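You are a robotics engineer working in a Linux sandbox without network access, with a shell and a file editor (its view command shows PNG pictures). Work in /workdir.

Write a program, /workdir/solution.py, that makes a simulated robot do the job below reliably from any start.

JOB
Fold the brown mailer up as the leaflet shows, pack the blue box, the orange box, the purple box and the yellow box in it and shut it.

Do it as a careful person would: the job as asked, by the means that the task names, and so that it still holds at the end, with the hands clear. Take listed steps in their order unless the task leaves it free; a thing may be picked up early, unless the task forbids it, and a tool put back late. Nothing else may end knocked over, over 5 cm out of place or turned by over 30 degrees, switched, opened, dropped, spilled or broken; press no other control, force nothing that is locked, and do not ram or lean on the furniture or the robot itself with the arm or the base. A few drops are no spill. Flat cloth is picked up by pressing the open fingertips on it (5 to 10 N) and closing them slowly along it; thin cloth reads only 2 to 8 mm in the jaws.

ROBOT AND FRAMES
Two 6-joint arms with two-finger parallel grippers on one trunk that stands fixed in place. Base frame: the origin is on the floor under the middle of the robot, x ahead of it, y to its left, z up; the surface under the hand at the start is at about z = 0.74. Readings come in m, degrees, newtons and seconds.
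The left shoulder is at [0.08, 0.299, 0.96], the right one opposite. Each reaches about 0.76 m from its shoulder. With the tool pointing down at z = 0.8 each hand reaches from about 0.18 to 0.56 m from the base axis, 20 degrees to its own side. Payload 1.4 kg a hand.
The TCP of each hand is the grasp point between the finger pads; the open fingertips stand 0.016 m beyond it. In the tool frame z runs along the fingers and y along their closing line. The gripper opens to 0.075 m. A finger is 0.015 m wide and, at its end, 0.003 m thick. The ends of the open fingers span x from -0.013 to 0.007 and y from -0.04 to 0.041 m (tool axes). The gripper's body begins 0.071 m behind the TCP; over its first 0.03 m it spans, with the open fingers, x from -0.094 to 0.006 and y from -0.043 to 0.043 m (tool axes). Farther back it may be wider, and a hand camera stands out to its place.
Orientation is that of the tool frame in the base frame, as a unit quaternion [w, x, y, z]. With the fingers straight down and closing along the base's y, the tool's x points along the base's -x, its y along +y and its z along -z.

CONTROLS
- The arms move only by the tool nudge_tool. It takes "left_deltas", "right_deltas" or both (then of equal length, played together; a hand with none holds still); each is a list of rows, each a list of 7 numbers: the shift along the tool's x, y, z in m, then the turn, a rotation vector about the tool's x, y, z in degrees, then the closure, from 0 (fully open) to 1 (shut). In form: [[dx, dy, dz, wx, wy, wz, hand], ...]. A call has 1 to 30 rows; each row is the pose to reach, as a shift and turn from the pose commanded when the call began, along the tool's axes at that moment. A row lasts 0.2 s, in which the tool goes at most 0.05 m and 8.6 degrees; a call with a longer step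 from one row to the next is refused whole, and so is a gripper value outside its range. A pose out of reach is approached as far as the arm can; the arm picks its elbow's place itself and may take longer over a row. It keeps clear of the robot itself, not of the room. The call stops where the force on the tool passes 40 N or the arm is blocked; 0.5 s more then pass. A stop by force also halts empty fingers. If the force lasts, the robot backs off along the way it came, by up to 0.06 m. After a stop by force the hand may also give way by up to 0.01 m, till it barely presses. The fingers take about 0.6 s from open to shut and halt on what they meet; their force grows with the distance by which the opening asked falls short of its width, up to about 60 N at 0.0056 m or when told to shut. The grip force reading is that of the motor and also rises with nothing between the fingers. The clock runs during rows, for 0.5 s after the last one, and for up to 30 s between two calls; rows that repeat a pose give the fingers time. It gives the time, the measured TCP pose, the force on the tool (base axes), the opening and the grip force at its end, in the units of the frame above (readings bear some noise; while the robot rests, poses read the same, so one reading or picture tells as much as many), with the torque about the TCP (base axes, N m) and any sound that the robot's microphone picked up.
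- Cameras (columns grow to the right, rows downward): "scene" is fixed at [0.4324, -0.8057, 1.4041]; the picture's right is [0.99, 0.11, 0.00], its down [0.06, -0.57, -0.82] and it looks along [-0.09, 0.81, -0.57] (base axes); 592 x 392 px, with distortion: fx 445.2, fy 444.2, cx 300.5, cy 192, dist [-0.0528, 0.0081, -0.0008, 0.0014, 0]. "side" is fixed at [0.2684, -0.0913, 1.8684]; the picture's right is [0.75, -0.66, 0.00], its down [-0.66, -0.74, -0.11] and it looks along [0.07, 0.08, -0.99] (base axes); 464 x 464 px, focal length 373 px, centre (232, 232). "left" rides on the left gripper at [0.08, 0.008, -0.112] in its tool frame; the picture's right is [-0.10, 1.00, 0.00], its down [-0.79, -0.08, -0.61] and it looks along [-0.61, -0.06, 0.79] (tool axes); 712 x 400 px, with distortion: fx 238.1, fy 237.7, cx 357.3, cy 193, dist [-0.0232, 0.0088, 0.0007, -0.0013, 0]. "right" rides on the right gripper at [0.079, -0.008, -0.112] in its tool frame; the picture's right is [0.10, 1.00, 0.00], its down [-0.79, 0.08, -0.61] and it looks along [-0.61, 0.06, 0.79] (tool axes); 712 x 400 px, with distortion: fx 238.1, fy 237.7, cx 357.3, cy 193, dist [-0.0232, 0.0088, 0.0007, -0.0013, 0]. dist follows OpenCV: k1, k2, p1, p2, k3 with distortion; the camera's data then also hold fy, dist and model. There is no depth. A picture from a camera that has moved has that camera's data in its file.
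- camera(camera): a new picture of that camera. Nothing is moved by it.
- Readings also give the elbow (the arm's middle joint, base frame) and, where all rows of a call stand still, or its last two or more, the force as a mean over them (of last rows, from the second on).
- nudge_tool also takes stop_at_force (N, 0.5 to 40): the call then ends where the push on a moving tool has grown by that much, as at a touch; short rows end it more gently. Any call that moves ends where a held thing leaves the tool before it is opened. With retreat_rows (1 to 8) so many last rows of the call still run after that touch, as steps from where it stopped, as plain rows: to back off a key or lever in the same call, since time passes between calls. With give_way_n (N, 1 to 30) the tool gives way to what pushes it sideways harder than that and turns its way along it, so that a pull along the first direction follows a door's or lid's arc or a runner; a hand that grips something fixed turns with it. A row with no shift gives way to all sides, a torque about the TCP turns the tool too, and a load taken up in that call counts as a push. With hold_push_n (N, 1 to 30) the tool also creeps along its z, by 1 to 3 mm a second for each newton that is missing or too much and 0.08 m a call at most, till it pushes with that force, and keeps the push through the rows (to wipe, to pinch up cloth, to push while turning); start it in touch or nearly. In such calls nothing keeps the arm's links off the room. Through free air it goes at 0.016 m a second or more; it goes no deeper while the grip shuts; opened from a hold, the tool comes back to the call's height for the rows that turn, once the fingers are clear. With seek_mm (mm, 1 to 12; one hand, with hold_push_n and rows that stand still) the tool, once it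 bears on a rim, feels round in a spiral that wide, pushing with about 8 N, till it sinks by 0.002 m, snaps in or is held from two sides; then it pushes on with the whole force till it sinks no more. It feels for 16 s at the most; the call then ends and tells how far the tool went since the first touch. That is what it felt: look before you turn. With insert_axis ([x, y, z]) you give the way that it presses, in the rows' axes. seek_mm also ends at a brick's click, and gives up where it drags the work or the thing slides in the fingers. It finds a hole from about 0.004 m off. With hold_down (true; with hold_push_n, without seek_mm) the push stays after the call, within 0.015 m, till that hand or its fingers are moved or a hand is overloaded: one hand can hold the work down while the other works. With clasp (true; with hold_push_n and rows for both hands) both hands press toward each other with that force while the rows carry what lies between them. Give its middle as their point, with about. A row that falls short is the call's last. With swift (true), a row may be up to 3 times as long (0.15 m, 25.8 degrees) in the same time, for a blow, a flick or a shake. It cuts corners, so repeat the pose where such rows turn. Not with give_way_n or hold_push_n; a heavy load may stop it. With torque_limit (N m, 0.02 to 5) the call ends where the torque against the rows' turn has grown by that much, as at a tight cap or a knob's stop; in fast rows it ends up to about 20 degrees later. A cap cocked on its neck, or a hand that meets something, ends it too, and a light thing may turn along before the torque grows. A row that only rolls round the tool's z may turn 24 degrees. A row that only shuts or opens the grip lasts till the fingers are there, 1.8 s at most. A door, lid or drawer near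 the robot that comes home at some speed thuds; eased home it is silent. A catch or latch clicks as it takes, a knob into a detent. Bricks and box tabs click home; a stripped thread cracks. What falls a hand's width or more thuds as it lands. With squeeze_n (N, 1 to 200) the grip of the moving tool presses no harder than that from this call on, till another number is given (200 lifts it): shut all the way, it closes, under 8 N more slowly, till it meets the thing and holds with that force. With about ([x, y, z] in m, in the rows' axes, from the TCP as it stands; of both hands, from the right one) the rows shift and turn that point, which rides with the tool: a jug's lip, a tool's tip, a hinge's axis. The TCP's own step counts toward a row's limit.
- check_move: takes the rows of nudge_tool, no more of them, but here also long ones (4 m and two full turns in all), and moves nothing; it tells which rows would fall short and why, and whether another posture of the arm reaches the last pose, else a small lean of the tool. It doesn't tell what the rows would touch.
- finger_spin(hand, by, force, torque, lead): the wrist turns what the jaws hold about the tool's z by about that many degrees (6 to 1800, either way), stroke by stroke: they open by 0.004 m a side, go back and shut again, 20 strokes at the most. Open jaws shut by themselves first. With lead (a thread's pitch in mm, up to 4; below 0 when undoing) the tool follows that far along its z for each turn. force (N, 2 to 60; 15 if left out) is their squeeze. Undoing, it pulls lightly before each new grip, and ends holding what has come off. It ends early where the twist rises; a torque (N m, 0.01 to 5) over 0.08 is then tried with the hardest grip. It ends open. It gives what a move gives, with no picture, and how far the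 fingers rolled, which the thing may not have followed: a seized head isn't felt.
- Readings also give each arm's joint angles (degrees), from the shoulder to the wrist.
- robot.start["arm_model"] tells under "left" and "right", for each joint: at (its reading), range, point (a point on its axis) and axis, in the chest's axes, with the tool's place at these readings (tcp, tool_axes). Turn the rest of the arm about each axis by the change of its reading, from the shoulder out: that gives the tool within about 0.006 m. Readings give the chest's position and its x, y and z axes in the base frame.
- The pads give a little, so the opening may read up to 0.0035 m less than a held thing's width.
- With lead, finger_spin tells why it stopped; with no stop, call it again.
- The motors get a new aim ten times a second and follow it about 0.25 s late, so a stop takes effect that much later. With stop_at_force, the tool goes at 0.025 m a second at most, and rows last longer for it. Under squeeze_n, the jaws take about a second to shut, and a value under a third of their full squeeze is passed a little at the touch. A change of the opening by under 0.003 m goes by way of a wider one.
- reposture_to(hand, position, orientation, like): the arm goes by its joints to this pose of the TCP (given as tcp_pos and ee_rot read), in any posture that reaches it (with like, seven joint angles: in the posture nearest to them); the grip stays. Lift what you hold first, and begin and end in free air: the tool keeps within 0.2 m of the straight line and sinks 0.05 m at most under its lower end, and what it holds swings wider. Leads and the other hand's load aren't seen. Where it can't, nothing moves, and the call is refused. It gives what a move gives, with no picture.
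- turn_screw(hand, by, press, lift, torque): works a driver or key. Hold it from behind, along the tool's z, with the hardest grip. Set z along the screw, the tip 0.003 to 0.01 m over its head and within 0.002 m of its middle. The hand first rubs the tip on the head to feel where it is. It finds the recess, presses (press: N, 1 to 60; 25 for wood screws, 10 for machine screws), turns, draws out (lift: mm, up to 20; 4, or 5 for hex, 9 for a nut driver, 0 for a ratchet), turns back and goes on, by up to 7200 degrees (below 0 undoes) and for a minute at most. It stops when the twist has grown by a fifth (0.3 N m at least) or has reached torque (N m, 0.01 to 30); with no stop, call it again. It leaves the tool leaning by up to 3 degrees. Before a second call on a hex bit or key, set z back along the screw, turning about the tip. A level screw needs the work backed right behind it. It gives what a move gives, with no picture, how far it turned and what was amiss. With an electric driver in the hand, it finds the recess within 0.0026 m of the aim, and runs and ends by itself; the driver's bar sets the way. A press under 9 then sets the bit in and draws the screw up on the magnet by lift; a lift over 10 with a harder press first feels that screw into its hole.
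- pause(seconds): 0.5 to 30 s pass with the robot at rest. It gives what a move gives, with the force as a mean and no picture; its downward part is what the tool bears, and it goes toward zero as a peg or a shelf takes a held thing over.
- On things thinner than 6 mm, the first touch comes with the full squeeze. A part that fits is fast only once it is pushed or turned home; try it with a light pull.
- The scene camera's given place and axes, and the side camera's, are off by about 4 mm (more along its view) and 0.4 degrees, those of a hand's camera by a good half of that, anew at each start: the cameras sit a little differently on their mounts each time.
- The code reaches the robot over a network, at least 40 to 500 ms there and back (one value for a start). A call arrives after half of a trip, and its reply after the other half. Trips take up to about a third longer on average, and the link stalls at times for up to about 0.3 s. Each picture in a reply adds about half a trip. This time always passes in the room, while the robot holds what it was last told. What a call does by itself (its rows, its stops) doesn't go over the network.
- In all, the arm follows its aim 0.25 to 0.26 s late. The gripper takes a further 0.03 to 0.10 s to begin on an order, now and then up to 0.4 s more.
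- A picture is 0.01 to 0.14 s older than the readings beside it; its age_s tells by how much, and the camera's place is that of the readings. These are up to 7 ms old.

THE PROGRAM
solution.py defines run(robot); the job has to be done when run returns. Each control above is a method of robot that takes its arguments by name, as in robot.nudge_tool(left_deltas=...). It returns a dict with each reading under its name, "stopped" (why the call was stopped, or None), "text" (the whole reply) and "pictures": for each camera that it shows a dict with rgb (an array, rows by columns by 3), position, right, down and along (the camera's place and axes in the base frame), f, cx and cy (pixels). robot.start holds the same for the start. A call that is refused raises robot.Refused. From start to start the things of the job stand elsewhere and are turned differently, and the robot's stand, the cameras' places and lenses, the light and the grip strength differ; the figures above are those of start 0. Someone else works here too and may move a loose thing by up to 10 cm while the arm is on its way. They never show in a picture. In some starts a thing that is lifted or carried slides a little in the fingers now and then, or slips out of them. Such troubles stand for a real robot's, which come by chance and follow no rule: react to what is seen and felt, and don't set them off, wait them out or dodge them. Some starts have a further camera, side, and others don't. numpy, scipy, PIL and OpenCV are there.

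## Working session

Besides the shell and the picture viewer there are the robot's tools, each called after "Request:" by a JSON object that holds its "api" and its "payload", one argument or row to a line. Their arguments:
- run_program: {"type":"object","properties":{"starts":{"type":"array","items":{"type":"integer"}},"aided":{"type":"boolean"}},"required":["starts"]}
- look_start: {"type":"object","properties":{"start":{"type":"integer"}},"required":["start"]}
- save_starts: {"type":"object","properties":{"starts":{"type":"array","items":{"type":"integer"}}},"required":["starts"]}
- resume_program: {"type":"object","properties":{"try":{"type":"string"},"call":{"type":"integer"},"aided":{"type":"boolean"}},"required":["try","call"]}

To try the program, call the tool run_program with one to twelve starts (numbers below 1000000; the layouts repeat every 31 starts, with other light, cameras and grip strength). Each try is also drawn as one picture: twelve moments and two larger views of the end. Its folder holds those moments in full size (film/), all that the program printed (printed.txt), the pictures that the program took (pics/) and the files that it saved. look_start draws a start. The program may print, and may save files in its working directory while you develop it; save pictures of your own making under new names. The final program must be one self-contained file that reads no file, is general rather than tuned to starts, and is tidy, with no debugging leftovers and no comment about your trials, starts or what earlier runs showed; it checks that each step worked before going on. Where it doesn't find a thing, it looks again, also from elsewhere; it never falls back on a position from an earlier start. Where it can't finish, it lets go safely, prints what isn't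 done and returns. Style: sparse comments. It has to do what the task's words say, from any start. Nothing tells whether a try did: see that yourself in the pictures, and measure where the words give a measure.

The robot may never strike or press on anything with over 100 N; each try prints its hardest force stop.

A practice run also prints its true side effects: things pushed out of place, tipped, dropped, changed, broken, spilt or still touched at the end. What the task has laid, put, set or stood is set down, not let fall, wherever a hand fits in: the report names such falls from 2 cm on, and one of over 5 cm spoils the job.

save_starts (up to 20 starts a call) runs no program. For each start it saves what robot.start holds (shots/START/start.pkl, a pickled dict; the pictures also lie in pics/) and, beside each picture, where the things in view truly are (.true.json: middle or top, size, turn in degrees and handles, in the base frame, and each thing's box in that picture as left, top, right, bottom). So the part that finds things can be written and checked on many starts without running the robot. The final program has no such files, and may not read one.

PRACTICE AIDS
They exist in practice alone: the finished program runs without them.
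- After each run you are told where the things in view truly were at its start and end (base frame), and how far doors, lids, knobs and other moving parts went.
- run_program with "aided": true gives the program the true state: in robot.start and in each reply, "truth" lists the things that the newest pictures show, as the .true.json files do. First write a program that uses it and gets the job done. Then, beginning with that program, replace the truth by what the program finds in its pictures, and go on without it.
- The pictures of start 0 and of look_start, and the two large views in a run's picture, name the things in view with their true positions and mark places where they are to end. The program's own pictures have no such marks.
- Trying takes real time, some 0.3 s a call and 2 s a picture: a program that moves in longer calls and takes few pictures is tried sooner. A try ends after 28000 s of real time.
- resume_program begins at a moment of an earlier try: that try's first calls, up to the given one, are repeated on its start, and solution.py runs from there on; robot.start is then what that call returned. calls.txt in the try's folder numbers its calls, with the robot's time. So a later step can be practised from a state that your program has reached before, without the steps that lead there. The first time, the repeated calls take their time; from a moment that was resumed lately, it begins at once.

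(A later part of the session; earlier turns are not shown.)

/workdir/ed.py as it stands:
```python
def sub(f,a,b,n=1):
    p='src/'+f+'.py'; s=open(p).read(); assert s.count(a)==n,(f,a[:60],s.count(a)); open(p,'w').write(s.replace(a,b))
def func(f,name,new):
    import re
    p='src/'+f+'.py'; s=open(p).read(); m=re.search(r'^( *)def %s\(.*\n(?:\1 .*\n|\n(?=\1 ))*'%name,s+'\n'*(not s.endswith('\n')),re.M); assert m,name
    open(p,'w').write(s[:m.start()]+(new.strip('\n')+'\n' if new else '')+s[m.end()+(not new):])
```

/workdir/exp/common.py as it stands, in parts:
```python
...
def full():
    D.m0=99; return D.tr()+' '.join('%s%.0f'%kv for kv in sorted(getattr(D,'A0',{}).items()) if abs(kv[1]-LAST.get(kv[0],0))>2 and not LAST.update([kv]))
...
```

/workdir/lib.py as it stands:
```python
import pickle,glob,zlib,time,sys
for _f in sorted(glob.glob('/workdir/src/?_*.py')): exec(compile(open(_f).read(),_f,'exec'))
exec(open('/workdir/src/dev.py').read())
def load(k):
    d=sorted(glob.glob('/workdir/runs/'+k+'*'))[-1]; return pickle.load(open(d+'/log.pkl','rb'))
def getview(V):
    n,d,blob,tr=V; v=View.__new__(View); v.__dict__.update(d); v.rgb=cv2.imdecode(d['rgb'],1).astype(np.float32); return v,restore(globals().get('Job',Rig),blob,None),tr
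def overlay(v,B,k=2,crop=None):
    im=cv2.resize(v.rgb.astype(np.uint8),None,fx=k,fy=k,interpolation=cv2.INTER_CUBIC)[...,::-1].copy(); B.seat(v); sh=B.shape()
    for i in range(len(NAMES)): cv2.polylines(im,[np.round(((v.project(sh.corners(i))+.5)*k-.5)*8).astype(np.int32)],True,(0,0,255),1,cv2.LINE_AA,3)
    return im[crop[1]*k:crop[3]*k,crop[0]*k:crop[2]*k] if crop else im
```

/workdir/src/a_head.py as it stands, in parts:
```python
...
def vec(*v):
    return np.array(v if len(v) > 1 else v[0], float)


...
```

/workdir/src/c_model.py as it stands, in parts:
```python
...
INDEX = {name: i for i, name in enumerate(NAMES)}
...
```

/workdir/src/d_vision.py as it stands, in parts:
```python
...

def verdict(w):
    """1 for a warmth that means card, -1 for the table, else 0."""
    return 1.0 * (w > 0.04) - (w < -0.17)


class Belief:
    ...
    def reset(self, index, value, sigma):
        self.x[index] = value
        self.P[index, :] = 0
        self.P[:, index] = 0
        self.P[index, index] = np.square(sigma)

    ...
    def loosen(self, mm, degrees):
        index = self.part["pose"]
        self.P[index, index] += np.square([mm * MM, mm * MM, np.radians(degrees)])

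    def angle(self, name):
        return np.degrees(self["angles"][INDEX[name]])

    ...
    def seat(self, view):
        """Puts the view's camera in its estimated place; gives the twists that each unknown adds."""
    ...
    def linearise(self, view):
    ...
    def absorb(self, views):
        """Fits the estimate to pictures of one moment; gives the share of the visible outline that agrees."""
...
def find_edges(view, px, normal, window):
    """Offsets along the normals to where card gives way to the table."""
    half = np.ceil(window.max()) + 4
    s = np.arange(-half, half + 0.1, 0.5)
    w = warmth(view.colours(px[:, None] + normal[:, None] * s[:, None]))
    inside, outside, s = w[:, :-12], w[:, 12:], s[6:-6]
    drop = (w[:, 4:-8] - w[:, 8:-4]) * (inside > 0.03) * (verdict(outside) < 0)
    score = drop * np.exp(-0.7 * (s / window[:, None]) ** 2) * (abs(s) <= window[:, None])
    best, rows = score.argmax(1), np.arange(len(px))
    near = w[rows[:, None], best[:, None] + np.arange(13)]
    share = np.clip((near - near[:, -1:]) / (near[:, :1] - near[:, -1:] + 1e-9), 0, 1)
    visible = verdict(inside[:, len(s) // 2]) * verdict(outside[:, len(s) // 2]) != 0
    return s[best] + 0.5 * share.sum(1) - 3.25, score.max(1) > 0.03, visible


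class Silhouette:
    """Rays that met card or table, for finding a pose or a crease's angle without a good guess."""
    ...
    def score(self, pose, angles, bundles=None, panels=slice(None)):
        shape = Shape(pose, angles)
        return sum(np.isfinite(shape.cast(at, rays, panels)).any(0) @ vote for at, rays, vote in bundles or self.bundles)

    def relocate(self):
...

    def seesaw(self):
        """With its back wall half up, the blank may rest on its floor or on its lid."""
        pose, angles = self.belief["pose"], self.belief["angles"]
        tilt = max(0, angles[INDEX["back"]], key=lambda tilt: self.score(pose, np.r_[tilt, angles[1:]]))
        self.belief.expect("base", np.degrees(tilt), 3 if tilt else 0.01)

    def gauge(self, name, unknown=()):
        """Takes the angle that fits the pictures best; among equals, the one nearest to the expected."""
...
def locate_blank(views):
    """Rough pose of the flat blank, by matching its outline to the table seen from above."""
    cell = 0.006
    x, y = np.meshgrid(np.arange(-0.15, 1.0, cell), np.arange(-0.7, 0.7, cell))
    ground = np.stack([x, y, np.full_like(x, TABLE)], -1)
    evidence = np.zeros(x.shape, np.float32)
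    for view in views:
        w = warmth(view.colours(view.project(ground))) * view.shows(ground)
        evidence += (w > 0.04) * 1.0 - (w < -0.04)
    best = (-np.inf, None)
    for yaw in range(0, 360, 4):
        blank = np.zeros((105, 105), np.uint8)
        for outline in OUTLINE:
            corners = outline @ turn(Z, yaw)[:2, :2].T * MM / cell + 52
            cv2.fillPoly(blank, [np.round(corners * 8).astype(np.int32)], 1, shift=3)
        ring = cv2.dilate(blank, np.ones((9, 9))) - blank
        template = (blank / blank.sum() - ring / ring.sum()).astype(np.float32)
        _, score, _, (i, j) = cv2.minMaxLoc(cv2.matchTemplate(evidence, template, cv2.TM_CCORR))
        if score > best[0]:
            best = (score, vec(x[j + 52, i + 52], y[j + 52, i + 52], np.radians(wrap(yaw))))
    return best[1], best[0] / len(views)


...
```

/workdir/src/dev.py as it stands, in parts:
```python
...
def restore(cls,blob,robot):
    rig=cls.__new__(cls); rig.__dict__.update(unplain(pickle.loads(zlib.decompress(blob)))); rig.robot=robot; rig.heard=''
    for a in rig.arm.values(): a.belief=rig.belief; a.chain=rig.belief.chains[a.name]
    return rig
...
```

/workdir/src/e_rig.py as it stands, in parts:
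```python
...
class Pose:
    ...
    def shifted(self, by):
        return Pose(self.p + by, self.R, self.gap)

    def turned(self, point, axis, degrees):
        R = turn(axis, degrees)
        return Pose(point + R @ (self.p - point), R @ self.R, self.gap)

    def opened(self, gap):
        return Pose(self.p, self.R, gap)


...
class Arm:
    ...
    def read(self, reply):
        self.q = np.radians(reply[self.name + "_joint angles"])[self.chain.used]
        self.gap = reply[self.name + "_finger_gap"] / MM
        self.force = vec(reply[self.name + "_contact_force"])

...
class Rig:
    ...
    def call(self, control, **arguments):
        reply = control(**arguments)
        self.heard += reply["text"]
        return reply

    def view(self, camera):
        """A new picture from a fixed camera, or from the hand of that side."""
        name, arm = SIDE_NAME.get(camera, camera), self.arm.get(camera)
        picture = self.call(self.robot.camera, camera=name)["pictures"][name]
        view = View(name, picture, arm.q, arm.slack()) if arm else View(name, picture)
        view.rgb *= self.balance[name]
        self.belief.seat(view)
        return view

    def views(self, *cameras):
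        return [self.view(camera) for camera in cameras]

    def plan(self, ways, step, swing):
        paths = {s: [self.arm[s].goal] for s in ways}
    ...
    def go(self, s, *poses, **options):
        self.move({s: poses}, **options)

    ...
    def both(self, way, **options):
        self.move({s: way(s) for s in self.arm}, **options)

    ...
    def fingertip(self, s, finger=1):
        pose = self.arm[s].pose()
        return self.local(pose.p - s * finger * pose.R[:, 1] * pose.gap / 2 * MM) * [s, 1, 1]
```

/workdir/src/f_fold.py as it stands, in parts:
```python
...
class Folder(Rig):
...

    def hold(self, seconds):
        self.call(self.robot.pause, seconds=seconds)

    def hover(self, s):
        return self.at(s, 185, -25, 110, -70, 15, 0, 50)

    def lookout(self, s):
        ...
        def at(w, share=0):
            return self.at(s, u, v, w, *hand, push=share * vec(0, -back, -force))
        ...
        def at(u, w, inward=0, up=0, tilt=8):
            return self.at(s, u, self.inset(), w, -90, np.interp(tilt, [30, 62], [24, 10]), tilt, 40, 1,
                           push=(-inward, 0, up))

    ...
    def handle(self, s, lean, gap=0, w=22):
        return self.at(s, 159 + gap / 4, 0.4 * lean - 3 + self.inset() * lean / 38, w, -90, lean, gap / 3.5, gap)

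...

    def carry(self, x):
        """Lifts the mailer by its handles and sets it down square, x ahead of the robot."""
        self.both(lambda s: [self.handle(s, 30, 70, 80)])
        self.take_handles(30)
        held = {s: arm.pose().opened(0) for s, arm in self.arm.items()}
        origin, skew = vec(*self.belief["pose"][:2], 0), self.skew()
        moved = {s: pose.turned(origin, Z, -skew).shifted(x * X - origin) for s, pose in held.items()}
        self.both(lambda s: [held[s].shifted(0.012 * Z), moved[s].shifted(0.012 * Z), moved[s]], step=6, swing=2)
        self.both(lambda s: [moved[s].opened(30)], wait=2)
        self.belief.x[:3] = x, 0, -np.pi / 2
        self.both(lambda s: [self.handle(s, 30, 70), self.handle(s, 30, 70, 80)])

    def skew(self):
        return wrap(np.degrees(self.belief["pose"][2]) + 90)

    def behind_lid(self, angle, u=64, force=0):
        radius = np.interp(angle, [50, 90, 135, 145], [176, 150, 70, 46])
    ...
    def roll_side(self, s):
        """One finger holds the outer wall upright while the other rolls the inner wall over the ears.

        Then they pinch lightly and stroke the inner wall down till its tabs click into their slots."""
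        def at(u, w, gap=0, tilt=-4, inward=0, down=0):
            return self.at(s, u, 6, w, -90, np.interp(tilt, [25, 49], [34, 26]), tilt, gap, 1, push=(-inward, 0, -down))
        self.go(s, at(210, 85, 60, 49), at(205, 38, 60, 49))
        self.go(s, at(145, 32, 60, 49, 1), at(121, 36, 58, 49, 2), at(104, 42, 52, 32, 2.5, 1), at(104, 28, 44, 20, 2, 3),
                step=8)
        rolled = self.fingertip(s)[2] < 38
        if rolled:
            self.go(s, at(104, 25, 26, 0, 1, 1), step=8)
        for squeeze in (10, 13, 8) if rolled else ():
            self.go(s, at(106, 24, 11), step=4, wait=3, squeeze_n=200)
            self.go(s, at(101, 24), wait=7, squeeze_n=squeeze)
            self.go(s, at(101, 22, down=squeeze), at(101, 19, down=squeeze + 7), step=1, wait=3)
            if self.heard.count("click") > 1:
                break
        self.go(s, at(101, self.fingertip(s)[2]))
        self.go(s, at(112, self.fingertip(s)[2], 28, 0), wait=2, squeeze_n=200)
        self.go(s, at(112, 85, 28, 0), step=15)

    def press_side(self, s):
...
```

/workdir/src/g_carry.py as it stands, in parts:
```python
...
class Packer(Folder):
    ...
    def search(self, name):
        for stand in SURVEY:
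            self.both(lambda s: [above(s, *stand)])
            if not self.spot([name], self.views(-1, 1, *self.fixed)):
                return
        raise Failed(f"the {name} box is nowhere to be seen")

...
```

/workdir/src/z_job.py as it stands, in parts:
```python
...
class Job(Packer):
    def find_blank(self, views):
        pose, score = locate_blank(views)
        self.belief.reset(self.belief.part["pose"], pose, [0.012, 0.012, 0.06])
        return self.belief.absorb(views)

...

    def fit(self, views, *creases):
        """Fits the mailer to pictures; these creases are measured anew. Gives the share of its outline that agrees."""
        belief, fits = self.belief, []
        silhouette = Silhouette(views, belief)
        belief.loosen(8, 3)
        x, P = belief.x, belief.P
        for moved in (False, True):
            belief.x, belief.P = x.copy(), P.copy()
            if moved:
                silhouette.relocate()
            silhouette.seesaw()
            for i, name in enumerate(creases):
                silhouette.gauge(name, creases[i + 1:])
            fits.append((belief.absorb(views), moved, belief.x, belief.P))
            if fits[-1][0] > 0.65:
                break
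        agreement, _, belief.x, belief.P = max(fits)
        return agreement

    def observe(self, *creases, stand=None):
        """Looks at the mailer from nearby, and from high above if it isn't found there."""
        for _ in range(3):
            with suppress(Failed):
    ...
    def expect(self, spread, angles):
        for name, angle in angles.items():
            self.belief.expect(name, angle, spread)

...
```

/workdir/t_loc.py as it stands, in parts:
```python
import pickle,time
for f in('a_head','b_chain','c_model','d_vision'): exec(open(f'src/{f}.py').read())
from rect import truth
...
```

View /workdir/v/a.png

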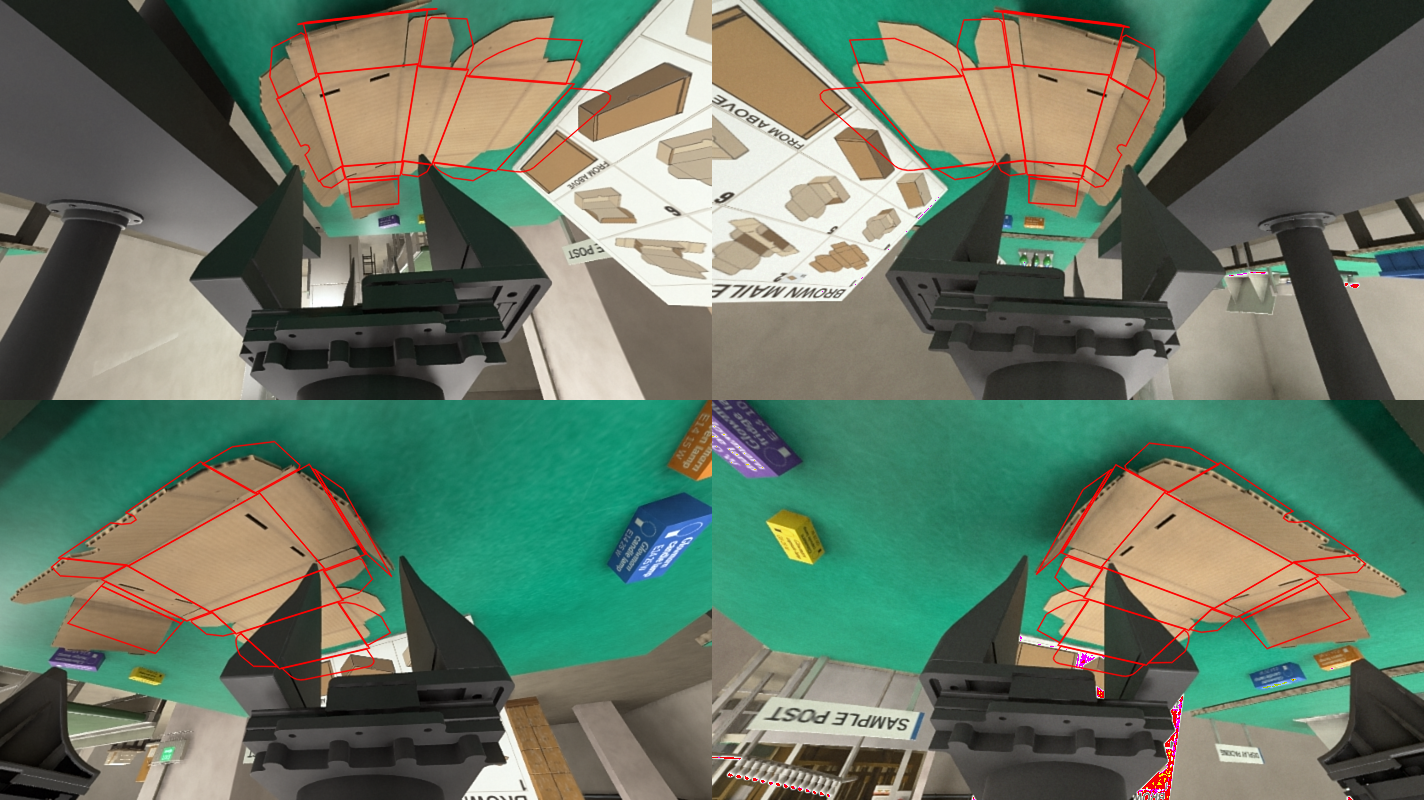

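```bash
cd /workdir && ./fl 099_start54 330 345 220; echo; ./fl 098_start10 403 413 220; echo; ./fl 099_start51 324 331 220; echo; ./fl 099_start38 316 332 200
```

```text
330 L(-143 6 60.9)e(0 0 0)F(4 5 -1)g2 lfe86 li1 lo43 lt51
331 L(-144 4 109.3)e(-1 -2 -2)F(0 0 -3)g50 
332 L(-201 8 38.5)e(4 2 0)F(0 0 2)g60 
333 L(-105 6 30.3)e(-1 0 2)F(-7 -2 5)g37 lfe90 li26 lo90 lt100
334 L(-106 7 27.8)e(-2 1 3)F(-4 -2 2)g25 li57
335 L(-108 7 29.2)e(-2 1 5)F(2 1 -2)g14 li106 lt70 stopped in row 6 (left hand): the held thing left the tool; the commanded pose is now the measured one
336 L(-108 8 29.2)e(-2 2 5)F(1 1 -1)g14 R(48 -1 13.2)e(-2 2 7)F(-1 -1 3)g30  stopped in row 9 (left hand): the held thing left the tool; the commanded pose is now the measured one
337 L(-106 8 28.4)e(0 2 4)F(-2 -1 4)g12 R(52 -2 11.3)e(2 1 5)F(0 -2 24)g30 lbe91
338 L(-105 8 28.2)e(-4 2 4)F(-1 0 3)g12 
339 L(-102 2 12.2)e(-1 -4 -7)F(-1 -1 4)g10 li103 lt78 stops so far: 1, the hardest at 40 N stopped in row 13 (left hand): the force on the tool passed its limit at 40 N (the readings are from after the stop); the command
341 L(-161 -12 161.9)e(-1 -2 -3)F(-1 -5 -1)g75 R(162 -11 163.1)e(2 -1 -2)F(-1 0 0)g73  stops so far: 1, the hardest at 40 N

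403 R(144 6 58.3)e(1 0 -3)F(-3 3 0)g2 rbe86 ri2 ro42 rt50 stops so far: 1, the hardest at 40 N
404 R(144 7 110.7)e(1 1 0)F(0 0 -2)g50  stops so far: 1, the hardest at 40 N
405 R(206 6 38.2)e(1 0 0)F(1 1 2)g60  stops so far: 1, the hardest at 40 N
406 R(106 6 28.3)e(2 0 0)F(5 -4 5)g43 rbe90 ri17 ro90 rt100 stops so far: 1, the hardest at 40 N
407 R(105 6 27.3)e(1 0 2)F(5 -5 5)g26 ri53 stops so far: 1, the hardest at 40 N
408 R(104 8 29.4)e(-2 2 5)F(5 -3 3)g15 rbe93 rfe94 ri97 rt73 stops so far: 1, the hardest at 40 N
409 R(105 8 29.4)e(4 2 5)F(2 -1 1)g15  stops so far: 1, the hardest at 40 N
410 R(104 9 23.4)e(3 3 4)F(0 0 18)g16 ri99 stops so far: 1, the hardest at 40 N
411 R(107 10 19.7)e(1 4 -4)F(1 0 2)g9 B88 rbe90 rfe90 ri109 rt71 stops so far: 2, the hardest at 40 N stopped in row 2 (right hand): the force on the tool passed its limit at 40 N (the readings are from after the stop); 
413 L(-162 -12 161.5)e(-2 -2 -3)F(0 -3 -1)g75 R(159 -13 162.5)e(-1 -3 -3)F(0 -3 -1)g75  stops so far: 2, the hardest at 40 N

324 L(-102 7 28.7)e(-1 1 10)F(-2 -4 24)g9 
325 L(-105 7 29.9)e(1 1 6)F(-2 -3 1)g10 
326 L(-103 9 31.2)e(-2 3 7)F(-2 -2 1)g9 
327 L(-101 9 30.1)e(0 3 11)F(-1 -2 22)g9 M(6 10 1 y-1) 
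328 L(-103 8 31.8)e(-2 2 2)F(-2 -1 -3)g9 
329 L(-107 8 33.7)e(5 2 2)F(3 2 -1)g28 li81 lo87
330 L(-111 5 83.3)e(1 -1 -2)F(0 0 -2)g28 lbe89 lfe88 li64 lo52 lt54
331 R(49 -5 85.7)e(-1 -2 0)F(0 2 -3)g30 

318 L(-186 -26 109.3)e(-1 -1 -1)F(0 0 0)g50 R(186 -26 107.5)e(1 -1 -3)F(1 -2 1)g50 
321 L(-186 -26 109.3)e(-1 -1 -1)F(0 0 1)g50 R(186 -26 107.5)e(1 -1 -3)F(1 -1 0)g50 
322 R(34 -5 16.3)e(-1 -2 2)F(1 -1 2)g30 
323 R(35 -4 8.1)e(0 -1 2)F(1 -1 8)g30 
324 R(36 -2 9.4)e(1 1 3)F(0 0 17)g30 
325 L(-63 102 153.4)e(1 1 -2)F(1 -8 0)g0 B92 BL94 L1
326 L(-183 119 156.3)e(2 1 2)F(3 -10 -1)g0 
327 L(-185 -26 109.5)e(0 -1 0)F(1 3 1)g50 
328 L(-76 -90 36.6)e(4 -2 -1)F(0 -1 2)g0 
329 L(-82 -87 36.6)e(-2 1 -1)F(1 2 -1)g0 F92
330 L(-80 -86 91.1)e(0 2 1)F(1 1 -1)g0 
331 R(36 -2 83.3)e(1 1 -3)F(0 -1 -2)g30 
332 L(-160 -10 164.2)e(0 0 -1)F(-1 -5 -2)g75 R(160 -11 164.0)e(0 -1 -1)F(-1 0 -1)g75 BL92
```

```bash
cd /workdir && cat ed.py && python3 - <<'E'
from ed import *
sub('e_rig','''    def view(self, camera):''','''    def hold(self, seconds):
        reply = self.call(self.robot.pause, seconds=seconds)
        for arm in self.arm.values():
            arm.read(reply)

    def view(self, camera):''')
sub('e_rig','''    def views(self, *cameras):
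''','''    def views(self, *cameras):
        """Pictures, taken once the arms have stopped swinging."""
        self.hold(0.6)
''')
sub('f_fold','''    def hold(self, seconds):
        self.call(self.robot.pause, seconds=seconds)

''','')
sub('d_vision','''    def seesaw(self):
        """With its back wall half up, the blank may rest on its floor or on its lid."""
        pose, angles = self.belief["pose"], self.belief["angles"]
        tilt = max(0, angles[INDEX["back"]], key=lambda tilt: self.score(pose, np.r_[tilt, angles[1:]]))
        self.belief.expect("base", np.degrees(tilt), 3 if tilt else 0.01)

''','')
func('z_job','fit','''    def fit(self, views, *creases):
        """Fits the mailer to pictures; these creases are measured anew. Gives the share of its outline that agrees.

        With its back wall half up, the blank may rest on its floor or, tilted, on its lid."""
        belief, fits = self.belief, []
        silhouette = Silhouette(views, belief)
        belief.loosen(8, 3)
        x, P, back = belief.x, belief.P, belief.angle("back")
        for moved in (False, True):
            for tilt in (0, back) if 5 < back < 60 else (0,):
                belief.x, belief.P = x.copy(), P.copy()
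                belief.expect("base", tilt, 3 if tilt else 0.01)
                if moved:
                    silhouette.relocate()
                for i, name in enumerate(creases):
                    silhouette.gauge(name, creases[i + 1:])
                fits.append((belief.absorb(views), belief.x, belief.P))
            agreement, belief.x, belief.P = max(fits, key=lambda fit: fit[0])
            if agreement > 0.7:
                break
        return agreement
''')
E
cat > t22.py <<'E'
from lib import *
import re
for d in sorted(glob.glob('runs/099*'))[int(sys.argv[1])::2]:
    log,marks,views=pickle.load(open(d+'/log.pkl','rb'))
    txt=open(d+'/dev.txt').read()
    for m in re.finditer(r'(break_walls|lift_lid) (.*)\n  \|(\d+)#(\d+) (.*)',txt):
        k=int(m[4]); vs=[getview(V) for V in views[k-3:k+1]]; r=vs[-1][1]; t=time.time()
        for v,_,_ in vs: r.belief.seat(v)
        a=r.fit([v[0] for v in vs],*(('front','back') if m[1][0]=='b' else ('back',)))
        M=[t for t in vs[-1][2] if t['name']=='brown mailer'][0]
        print(d[9:],m[1][:5],m[2][:22],'tilt',M['tilt'],'| old',m[5],'| new %.2f'%a,*['%s%.0f'%(n,r.belief.angle(n)) for n in('base','back','front')],'%.0fs'%(time.time()-t))
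E
(python3 t22.py 0 > /tmp/a & python3 t22.py 1 > /tmp/b; wait; cat /tmp/a /tmp/b)
```

```text
def sub(f,a,b,n=1):
    p='src/'+f+'.py'; s=open(p).read(); assert s.count(a)==n,(f,a[:60],s.count(a)); open(p,'w').write(s.replace(a,b))
def func(f,name,new):
    import re
    p='src/'+f+'.py'; s=open(p).read(); m=re.search(r'^( *)def %s\(.*\n(?:\1 .*\n|\n(?=\1 ))*'%name,s+'\n'*(not s.endswith('\n')),re.M); assert m,name
    open(p,'w').write(s[:m.start()]+(new.strip('\n')+'\n' if new else '')+s[m.end()+(not new):])
start26 break M(-2 -4 0) B15 F34 lt5 tilt 16 | old 0.91  | new 0.90 base15 back15 front34 6s
start26 lift_ M(-1 0 -1) B31 tilt 0 | old 0.82  | new 0.82 base0 back32 front34 4s
start38 break M(2 0 -1) B14 F34 rt58 tilt 15 | old 0.94  | new 0.94 base15 back15 front34 6s
start38 lift_ M(4 4 -2) B31 tilt 0 | old 0.82  | new 0.82 base0 back31 front34 4s
start45 break M(1 -3 0) B14 F34 tilt 15 | old 0.81  | new 0.81 base15 back15 front34 6s
start45 lift_ M(2 1 -2) B31 tilt 0 | old 0.57  | new 0.58 base0 back32 front34 12s
start51 break M(3 6 -1) B16 F34 li3  tilt 16 | old 0.80  | new 0.80 base15 back15 front33 5s
start51 lift_ M(3 7 -1) B31 tilt 0 | old 0.60  | new 0.60 base0 back32 front34 8s
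start59 break M(-2 -4 1) B16 F34 lt5 tilt 15 | old 0.88  | new 0.88 base15 back15 front35 5s
start59 lift_ M(0 -2 -1) B31 tilt 0 | old 0.89  | new 0.89 base0 back31 front35 3s
start27 break M(-5 -5 1) B15 F35 lt5 tilt 16 | old 0.92  | new 0.92 base16 back16 front35 6s
start27 lift_ M(-3 0 0) B31 tilt 0 | old 0.82  | new 0.81 base-0 back32 front35 5s
start35 break M(0 -9 1) B13 F37 lt54 tilt 16 | old 0.53 F+21 B-14 | new 0.91 base16 back16 front34 6s
start35 break M(0 -10 1)  tilt 22 | old 0.79 B+8 li+6 | new 0.78 base21 back21 front35 6s
start35 lift_ M(0 6 0) B32 F34 tilt 0 | old 0.79 li+6 | new 0.79 base-0 back32 front35 4s
start42 break M(0 3 0) B14 F35 li3 l tilt 16 | old 0.93  | new 0.93 base15 back15 front35 8s
start42 lift_ M(-1 4 -1) B31 tilt 0 | old 0.74  | new 0.73 base0 back31 front35 4s
start47 break M(-2 -5 0) B16 F33 li6 tilt 16 | old 0.79  | new 0.78 base15 back15 front33 5s
start47 lift_ M(-2 -3 0) B31 tilt 0 | old 0.61  | new 0.61 base0 back32 front33 8s
start54 break M(3 3 -1) B15 F34 lt56 tilt 15 | old 0.72  | new 0.72 base15 back15 front34 5s
start54 lift_ M(4 3 -2) B31 tilt 0 | old 0.52  | new 0.51 base0 back31 front34 7s
start61 break M(3 -2 0) B15 F34 lt56 tilt 16 | old 0.92  | new 0.92 base15 back15 front33 4s
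start61 lift_ M(3 3 -1) B31 tilt 0 | old 0.84  | new 0.84 base0 back32 front34 3s
```

```bash
cd /workdir && cat > agr.py <<'E'
import re,glob,sys,collections
A=collections.defaultdict(list)
for p in sys.argv[1:]:
  for d in sorted(glob.glob('runs/'+p+'*')):
    for m in re.finditer(r'\d+ (\w+) .*\n  \|(\d+)#(\d+) (\S+)',open(d+'/dev.txt').read()): A[m[1]].append(float(m[4]))
for k,v in A.items(): v.sort(); print(k,len(v),v[:4],v[len(v)//2])
E
python3 agr.py 098 099
sed -e 's/(break_walls|lift_lid)/(lift_lid)/' -e 's/^        a=r.fit/        r.expect(5,{"lid":0}); a=r.fit/' -e "s/('base','back','front')/('base','back','lid','flap')/" t22.py > t23.py; (python3 t23.py 0 > /tmp/a & python3 t23.py 1 > /tmp/b; wait; cat /tmp/a /tmp/b)
```

```text
raise_inner 46 [0.67, 0.67, 0.69, 0.69] 0.96
break_walls 24 [0.53, 0.72, 0.78, 0.79] 0.91
lift_lid 23 [0.52, 0.57, 0.6, 0.61] 0.83
carry 50 [0.7, 0.71, 0.73, 0.75] 0.81
fold_back 22 [0.53, 0.57, 0.57, 0.58] 0.81
fold_front 22 [0.76, 0.77, 0.77, 0.77] 0.8
let_go 11 [0.71, 0.75, 0.76, 0.76] 0.79
tuck_ears 44 [0.7, 0.72, 0.73, 0.73] 0.78
square_walls 22 [0.68, 0.7, 0.71, 0.72] 0.74
roll_side 42 [0.73, 0.75, 0.75, 0.76] 0.78
fold_wing 44 [0.73, 0.74, 0.75, 0.76] 0.79
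fold_flap 22 [0.8, 0.81, 0.83, 0.84] 0.87
lower_in 22 [0.67, 0.72, 0.73, 0.74] 0.76
seat_lid 21 [0.76, 0.78, 0.79, 0.82] 0.84
0 1 [0.75] 0.75
start26 lift_ M(-1 0 -1) B31 tilt 0 | old 0.82  | new 0.82 base0 back32 lid-1 flap-0 5s
start38 lift_ M(4 4 -2) B31 tilt 0 | old 0.82  | new 0.83 base-0 back31 lid1 flap-0 4s
start45 lift_ M(2 1 -2) B31 tilt 0 | old 0.57  | new 0.58 base0 back32 lid-0 flap-0 12s
start51 lift_ M(3 7 -1) B31 tilt 0 | old 0.60  | new 0.61 base0 back32 lid-0 flap-0 10s
start59 lift_ M(0 -2 -1) B31 tilt 0 | old 0.89  | new 0.89 base0 back31 lid1 flap-0 3s
start27 lift_ M(-3 0 0) B31 tilt 0 | old 0.82  | new 0.81 base-0 back32 lid0 flap-0 4s
start35 lift_ M(0 6 0) B32 F34 tilt 0 | old 0.79 li+6 | new 0.78 base-0 back32 lid-0 flap-0 5s
start42 lift_ M(-1 4 -1) B31 tilt 0 | old 0.74  | new 0.73 base0 back31 lid-0 flap-0 4s
start47 lift_ M(-2 -3 0) B31 tilt 0 | old 0.61  | new 0.61 base0 back32 lid-0 flap-0 9s
start54 lift_ M(4 3 -2) B31 tilt 0 | old 0.52  | new 0.52 base0 back31 lid1 flap-0 10s
start61 lift_ M(3 3 -1) B31 tilt 0 | old 0.84  | new 0.84 base0 back32 lid-1 flap-0 3s
```

```bash
cd /workdir && cat > t24.py <<'E'
from lib import *
import re
d=glob.glob('runs/'+sys.argv[1])[0]
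log,marks,views=pickle.load(open(d+'/log.pkl','rb'))
m=re.search(r'(%s) (.*)\n  \|(\d+)#(\d+) (.*)'%sys.argv[2],open(d+'/dev.txt').read())
k=int(m[4]); vs=[getview(V)[0] for V in views[k-3:k+1]]; r=restore(Job,marks[m[3]][1],None); B=r.belief
ims=[]
for v in vs:
    im=v.rgb.astype(np.uint8)[...,::-1].copy()
    px,n,J=B.linearise(v); off,found,vis=find_edges(v,px,n,np.full(len(px),2.5))
    for p,o,f,s in zip(px,off,found,vis):
        cv2.circle(im,tuple(np.int32(p+.5)),1,(255,0,0) if not s else (0,255,0) if f and abs(o)<1.2 else (0,0,255),-1)
    ims.append(im); print(v.name,(found&vis&(abs(off)<1.2)).sum(),vis.sum())
cv2.imwrite('v/a.png',np.vstack([np.hstack(ims[:2]),np.hstack(ims[2:])]))
E
python3 t24.py 099_start54 lift_lid
```

```text
left 134 326
right 214 339
left 142 305
right 174 301
```

View /workdir/v/a.png

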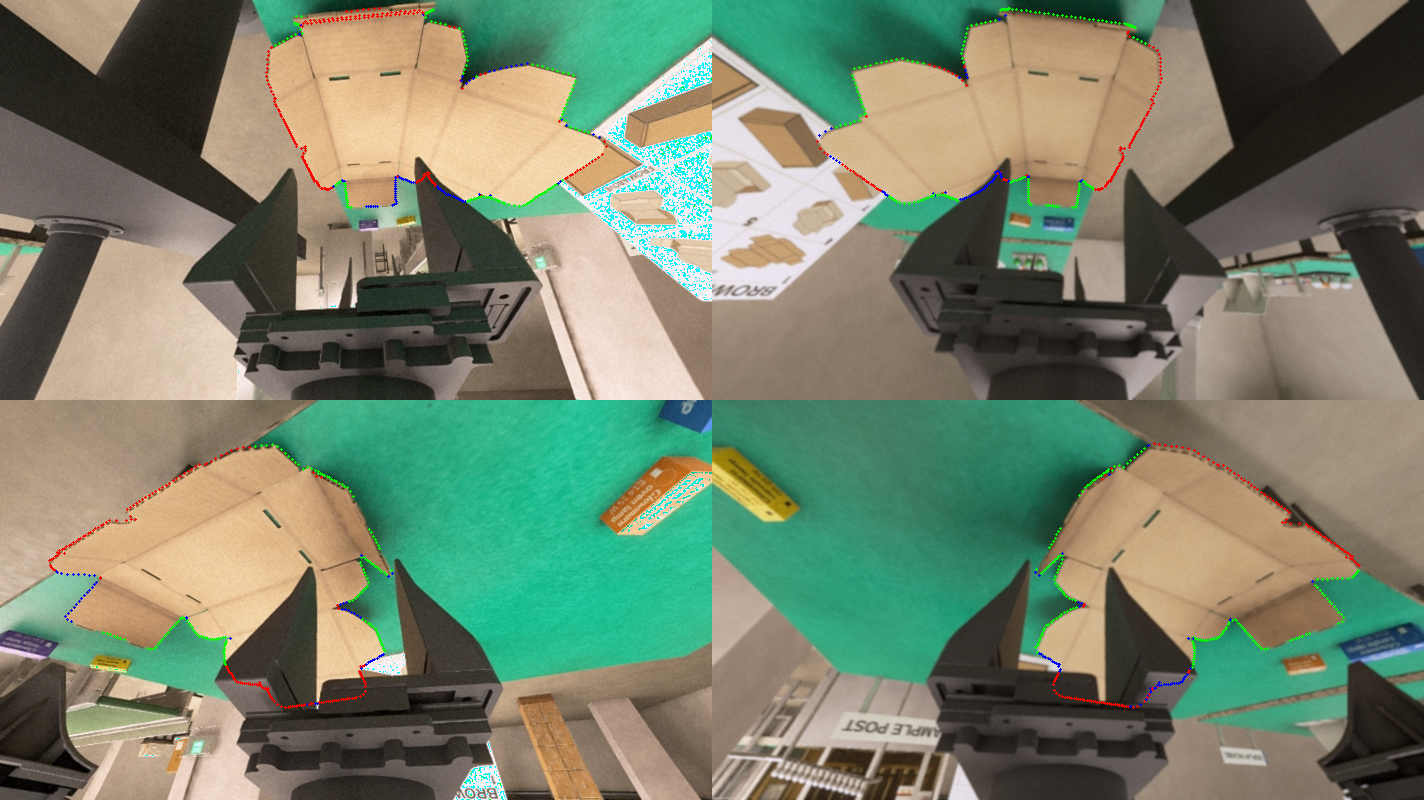

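```bash
cd /workdir && python3 - <<'E'
from ed import *
sub('d_vision','''    visible = verdict(inside[:, len(s) // 2]) * verdict(outside[:, len(s) // 2]) != 0
''','''    visible = verdict(inside[:, len(s) // 2]) * verdict(outside[:, len(s) // 2], 0.085) != 0
''')
sub('d_vision','''def verdict(w):''','''def verdict(w, card=0.04):''')
sub('d_vision','''    return 1.0 * (w > 0.04) - (w < -0.17)''','''    return 1.0 * (w > card) - (w < -0.17)''')
sub('dev','v.rgb.astype(np.uint8)','v.rgb.clip(0,255).astype(np.uint8)')
sub('d_vision','''    return best[1], best[0] / len(views)''','''    return best[1]''')
sub('z_job','''        pose, score = locate_blank(views)
        self.belief.reset(self.belief.part["pose"], pose, [0.012, 0.012, 0.06])''','''        self.belief.reset(self.belief.part["pose"], locate_blank(views), [0.012, 0.012, 0.06])''')
func('f_fold','carry','''    def carry(self, x):
        """Lifts the mailer by its handles or finished side walls and sets it down square, x ahead of the robot."""
        def grip(s, gap=0, up=0):
            if self.belief.angle(("outer", s)) > 70:
                return self.at(s, 100, 6, 36 + up, -90, 30, 0, 0.6 * gap)
            return self.handle(s, 30 if self.belief.angle("back") > 50 else 5, gap, 22 + up)
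        self.both(lambda s: [grip(s, 70, 58)])
        self.both(lambda s: [grip(s, 70), grip(s)], wait=3)
        held = {s: arm.pose().opened(0) for s, arm in self.arm.items()}
        origin, skew = vec(*self.belief["pose"][:2], 0), self.skew()
        moved = {s: pose.turned(origin, Z, -skew).shifted(x * X - origin) for s, pose in held.items()}
        self.both(lambda s: [held[s].shifted(0.012 * Z), moved[s].shifted(0.012 * Z), moved[s]], step=6, swing=2)
        self.both(lambda s: [moved[s].opened(30)], wait=2)
        self.belief.x[:3] = x, 0, -np.pi / 2
        self.both(lambda s: [grip(s, 70), grip(s, 70, 58)])
''')
sub('f_fold','''            if self.heard.count("click") > 1:
                break
        self.go(s, at(101, self.fingertip(s)[2]))
''','''            self.go(s, at(101, self.fingertip(s)[2]))
            if self.heard.count("click") > 1:
                break
''')
E
sed -e 's/(break_walls|lift_lid)/(lift_lid)/' t22.py > t23.py; (python3 t23.py 0 > /tmp/a & python3 t23.py 1 > /tmp/b; wait; cat /tmp/a /tmp/b); cat exp/d1.py; cat dry.py | head -60
```

```text
start26 lift_ M(-1 0 -1) B31 tilt 0 | old 0.82  | new 0.86 base0 back32 front34 5s
start38 lift_ M(4 4 -2) B31 tilt 0 | old 0.82  | new 0.86 base0 back31 front34 6s
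start45 lift_ M(2 1 -2) B31 tilt 0 | old 0.57  | new 0.79 base0 back32 front34 4s
start51 lift_ M(3 7 -1) B31 tilt 0 | old 0.60  | new 0.81 base0 back32 front34 4s
start59 lift_ M(0 -2 -1) B31 tilt 0 | old 0.89  | new 0.91 base0 back31 front35 4s
start27 lift_ M(-3 0 0) B31 tilt 0 | old 0.82  | new 0.83 base-0 back32 front35 4s
start35 lift_ M(0 6 0) B32 F34 tilt 0 | old 0.79 li+6 | new 0.81 base-0 back32 front35 5s
start42 lift_ M(-1 4 -1) B31 tilt 0 | old 0.74  | new 0.80 base0 back31 front35 5s
start47 lift_ M(-2 -3 0) B31 tilt 0 | old 0.61  | new 0.86 base0 back32 front33 4s
start54 lift_ M(4 3 -2) B31 tilt 0 | old 0.52  | new 0.68 base0 back31 front34 9s
start61 lift_ M(3 3 -1) B31 tilt 0 | old 0.84  | new 0.86 base0 back32 front34 3s
def body(r):
    def obs(*c,stand=None):
        for st in(r.lookout,stand or r.hover,r.hover): r.both(lambda s:[r.hover(s),st(s)])
        return [r.belief.angle(n) for n in c]
    r.observe=obs; r.packed=lambda n:1; r.fit=r.spot=r.views=lambda *a:[]; r.holds=lambda *a:1; r.in_hand=lambda s,n,g:(vec(g[0],0,g[1]),g[2])
    r.boxes={'orange':vec(.365,.45,0),'blue':vec(.485,.45,0),'purple':vec(.365,-.45,30),'yellow':vec(.485,-.45,0)}
    for n in ['make_handles','raise_walls','fold_ears','roll_sides','fold_lid','pack','shut']:
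        def rs(s): r.heard='click click'; Job.roll_side(r,s)
        r.roll_side=rs; D.warn=0
        getattr(r,n)(); D.mark(n)
"""dry.py exp [x y yaw] : kinematic dry run of exp body"""
from lib import *
from scipy.spatial import cKDTree
import io
def cyl(a,b,r,n=10,d=.012):
    a,b=vec(a),vec(b);z=unit(b-a);x=unit(np.cross(z,[.3,.5,.81]));y=np.cross(z,x);t=np.linspace(0,2*np.pi,n,endpoint=False)
    ring=np.outer(np.cos(t),x)+np.outer(np.sin(t),y)
    return np.vstack([a+(b-a)*k+r*ring for k in np.linspace(0,1,int(np.linalg.norm(b-a)/d)+2)]+[a+.5*r*ring,b+.5*r*ring])
def hand_pts(gap,s):
    F=[]
    for d in np.arange(0,78,4.):
        lo=-8-.66*d; th=3+.25*d
        for x in np.linspace(lo,7,int((7-lo)/5)+1):
            for k in(-1,1): F+=[(x,k*gap/2,-d),(x,k*(gap/2+th),-d)]
    Bd=[(x,y,z) for x in np.linspace(-94,6,11) for y in np.linspace(-43,43,9) for z in(-87,-101)]
    o=np.vstack([vec(Bd)*MM,cyl((-.044,0,-.1),(-.044,0,-.21),.03),cyl((-.02,0,-.128),(.088,-s*.008,-.128),.013,6,.008)])
    return vec(F)*MM,o
def arm_pts(ch,q,gap,s):
    p,R,ax,pt=ch.fk(q);F,H=hand_pts(gap,s)
    A=np.vstack([cyl(pt[4]+.01*ax[4],pt[4]-.06*ax[4],.031),cyl(pt[3]-.035*ax[3],pt[3]+.035*ax[3],.033),cyl(pt[3],pt[4]-.03*ax[4],.03),cyl(pt[2],pt[3],.033),cyl(pt[2]-.04*ax[2],pt[2]+.04*ax[2],.04)])
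    return F@R.T+p,H@R.T+p,A,cyl(pt[1],pt[2],.035)
def boxd(P,lo,hi): return np.linalg.norm(np.maximum(0,np.maximum(vec(lo)-P,P-vec(hi))),axis=1).min()
import os; VERB=os.environ.get('F')
CO,_v,_u=np.nonzero(MASKS[:,::3,::3]); CP=np.c_[_u*3-300,_v*3-300,0*_u+1.5]*MM
class Fake:
    Refused=RuntimeError
    def __init__(s,n=16):
        s.start=pickle.load(open(f'shots/{n}/start.pkl','rb')); s.rep=dict(s.start); s.n=0; s.T={}; s.A=__import__('collections').defaultdict(lambda:90); s.frames=[]; s.quiet=False; s.out=s.keep=None; s.marks={}
    def say(s,*a):
        if not s.quiet: print(*a)
    def mark(s,n): s.say('== mark',n)
    def tr(s): return ''
    def pause(s,**k): return s.rep
    def nudge_tool(s,**kw):
        s.n+=1; r=s.rig; bad=[]; arms={}
        for k,a in r.arm.items():
            rows=kw.get(a.name+'_deltas')
            if rows:
                d=np.diff(np.vstack([np.zeros(7),rows]),axis=0)
                Rs=[np.eye(3)]+[expm(np.radians(w[3:6])) for w in rows]
                if np.linalg.norm(d[:,:3],axis=1).max()>.05 or max(np.linalg.norm(logm(u.T@v)) for u,v in zip(Rs,Rs[1:]))>.15: bad.append('LONGROW')
                m=max(a.trace,key=lambda t:t[1])
                if m[1]>.001: bad.append('%s MISS %.0f q%s'%(a.name,m[1]*1000,np.degrees(m[0]).round()))
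                lim=min(min((t[0]-a.chain.low).min(),(a.chain.high-t[0]).min()) for t in a.trace)
                if lim<.06 and m[1]<=.001: bad.append('%s LIMIT'%a.name)
                ld=np.degrees(a.chain.yielding(a.aim,a.goal.push))
                ld=abs(np.degrees(a.lead(a.goal.push))).max()/(abs(ld).max()+1e-9)
                if 0<ld<.93: bad.append('LEAD%.2f'%ld)
                arms[k]=a.trace; a.trace=[]
                s.rep[a.name+'_joint angles']=np.insert(np.degrees(a.aim),2,0); s.rep[a.name+'_finger_gap']=a.goal.gap*MM
        n=max(map(len,arms.values())); da=dc=dt=9; fr_=0; touch={}; tree=cKDTree(r.belief.shape().place(CO,CP))
        for i in sorted(set(list(range(0,n,3))+[n-1])):
            P={k:arm_pts(a.chain,*( (arms[k][i][0],arms[k][i][2]) if k in arms else (a.sent,a.goal.gap)),k) for k,a in r.arm.items()}
            d_,ix=cKDTree(np.vstack(P[1])).query(np.vstack(P[-1]),distance_upper_bound=.06)
            if d_.min()<da: da=d_.min(); wh='%s%s'%(r.local(np.vstack(P[-1])[d_.argmin()]).round(),r.local(np.vstack(P[1])[ix[d_.argmin()]]).round())
            for k in arms:
                dc=min(dc,boxd(np.vstack(P[k][:3]),(-.08,-.44,.80),(.168,.44,.85))); P[k]=arm_pts(r.arm[k].chain,arms[k][i][3],arms[k][i][2],k)
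                for j,lim in((0,float(VERB or 3)*MM),(1,.012),(2,.015)):
                    d,ix=tree.query(P[k][j],distance_upper_bound=lim)
                    for o in set(CO[ix[d<lim]]):
```

```bash
cd /workdir && cat > drift.py <<'E'
from lib import *
import re,collections
A=collections.defaultdict(list)
for p in sys.argv[1:]:
  for d in sorted(glob.glob('runs/'+p+'*')):
    log,marks,views=pickle.load(open(d+'/log.pkl','rb'))
    for m in re.finditer(r'\d+ (\w+) .*\n  \|(\d+)#(\d+) (\S+)',open(d+'/dev.txt').read()):
        r=restore(Job,marks[m[2]][1],None); A[m[1]].append((*r.belief['pose'][:2]*1000,r.skew()))
for k,v in A.items(): v=vec(v); print(k,len(v),v.min(0),np.median(v,0),v.max(0))
E
python3 drift.py 098 099
```

```text
raise_inner 46 [318.  -13.2  -3. ] [389.2   3.4   0.1] [396.5  16.3   3.1]
break_walls 24 [282.1 -14.1  -3. ] [386.   1.   0.] [394.   14.1   3.3]
lift_lid 23 [280.8 -15.2  -3.7] [386.3   2.5  -0.9] [393.3  13.6   2.4]
carry 50 [393.1  -2.1  -0.7] [403.    0.1   0.1] [421.7   2.    0.9]
fold_back 22 [380.5 -12.9  -3.3] [387.2   0.8   0.1] [394.   13.6   2.4]
fold_front 22 [416.5  -0.8  -1.3] [418.2   0.8  -0.2] [422.    2.7   0.5]
let_go 11 [280.8 -16.   -1. ] [281.4 -15.2   2.2] [402.6  -0.1   2.5]
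tuck_ears 44 [400.5  -2.1  -0.7] [402.1  -0.4  -0. ] [404.2   1.9   0.4]
square_walls 22 [400.2  -1.3  -0.6] [401.8  -0.3  -0. ] [404.4   2.    0.4]
roll_side 42 [400.5  -2.9  -1.2] [402.6  -0.6  -0.2] [404.9   2.2   0.6]
fold_wing 44 [399.2  -2.3  -1.3] [401.8  -0.3  -0.2] [404.4   2.7   0.7]
fold_flap 22 [399.5  -3.9  -1.6] [402.1  -0.8  -0.7] [404.9   2.3   0.4]
lower_in 22 [401.8  -3.3  -3. ] [404.2  -0.2  -0.7] [410.6   2.5   1. ]
seat_lid 21 [400.   -5.1  -3.2] [402.9  -0.4  -0.6] [408.9   2.6   1.2]
0 1 [400.6   1.3  -0.2] [400.6   1.3  -0.2] [400.6   1.3  -0.2]
```

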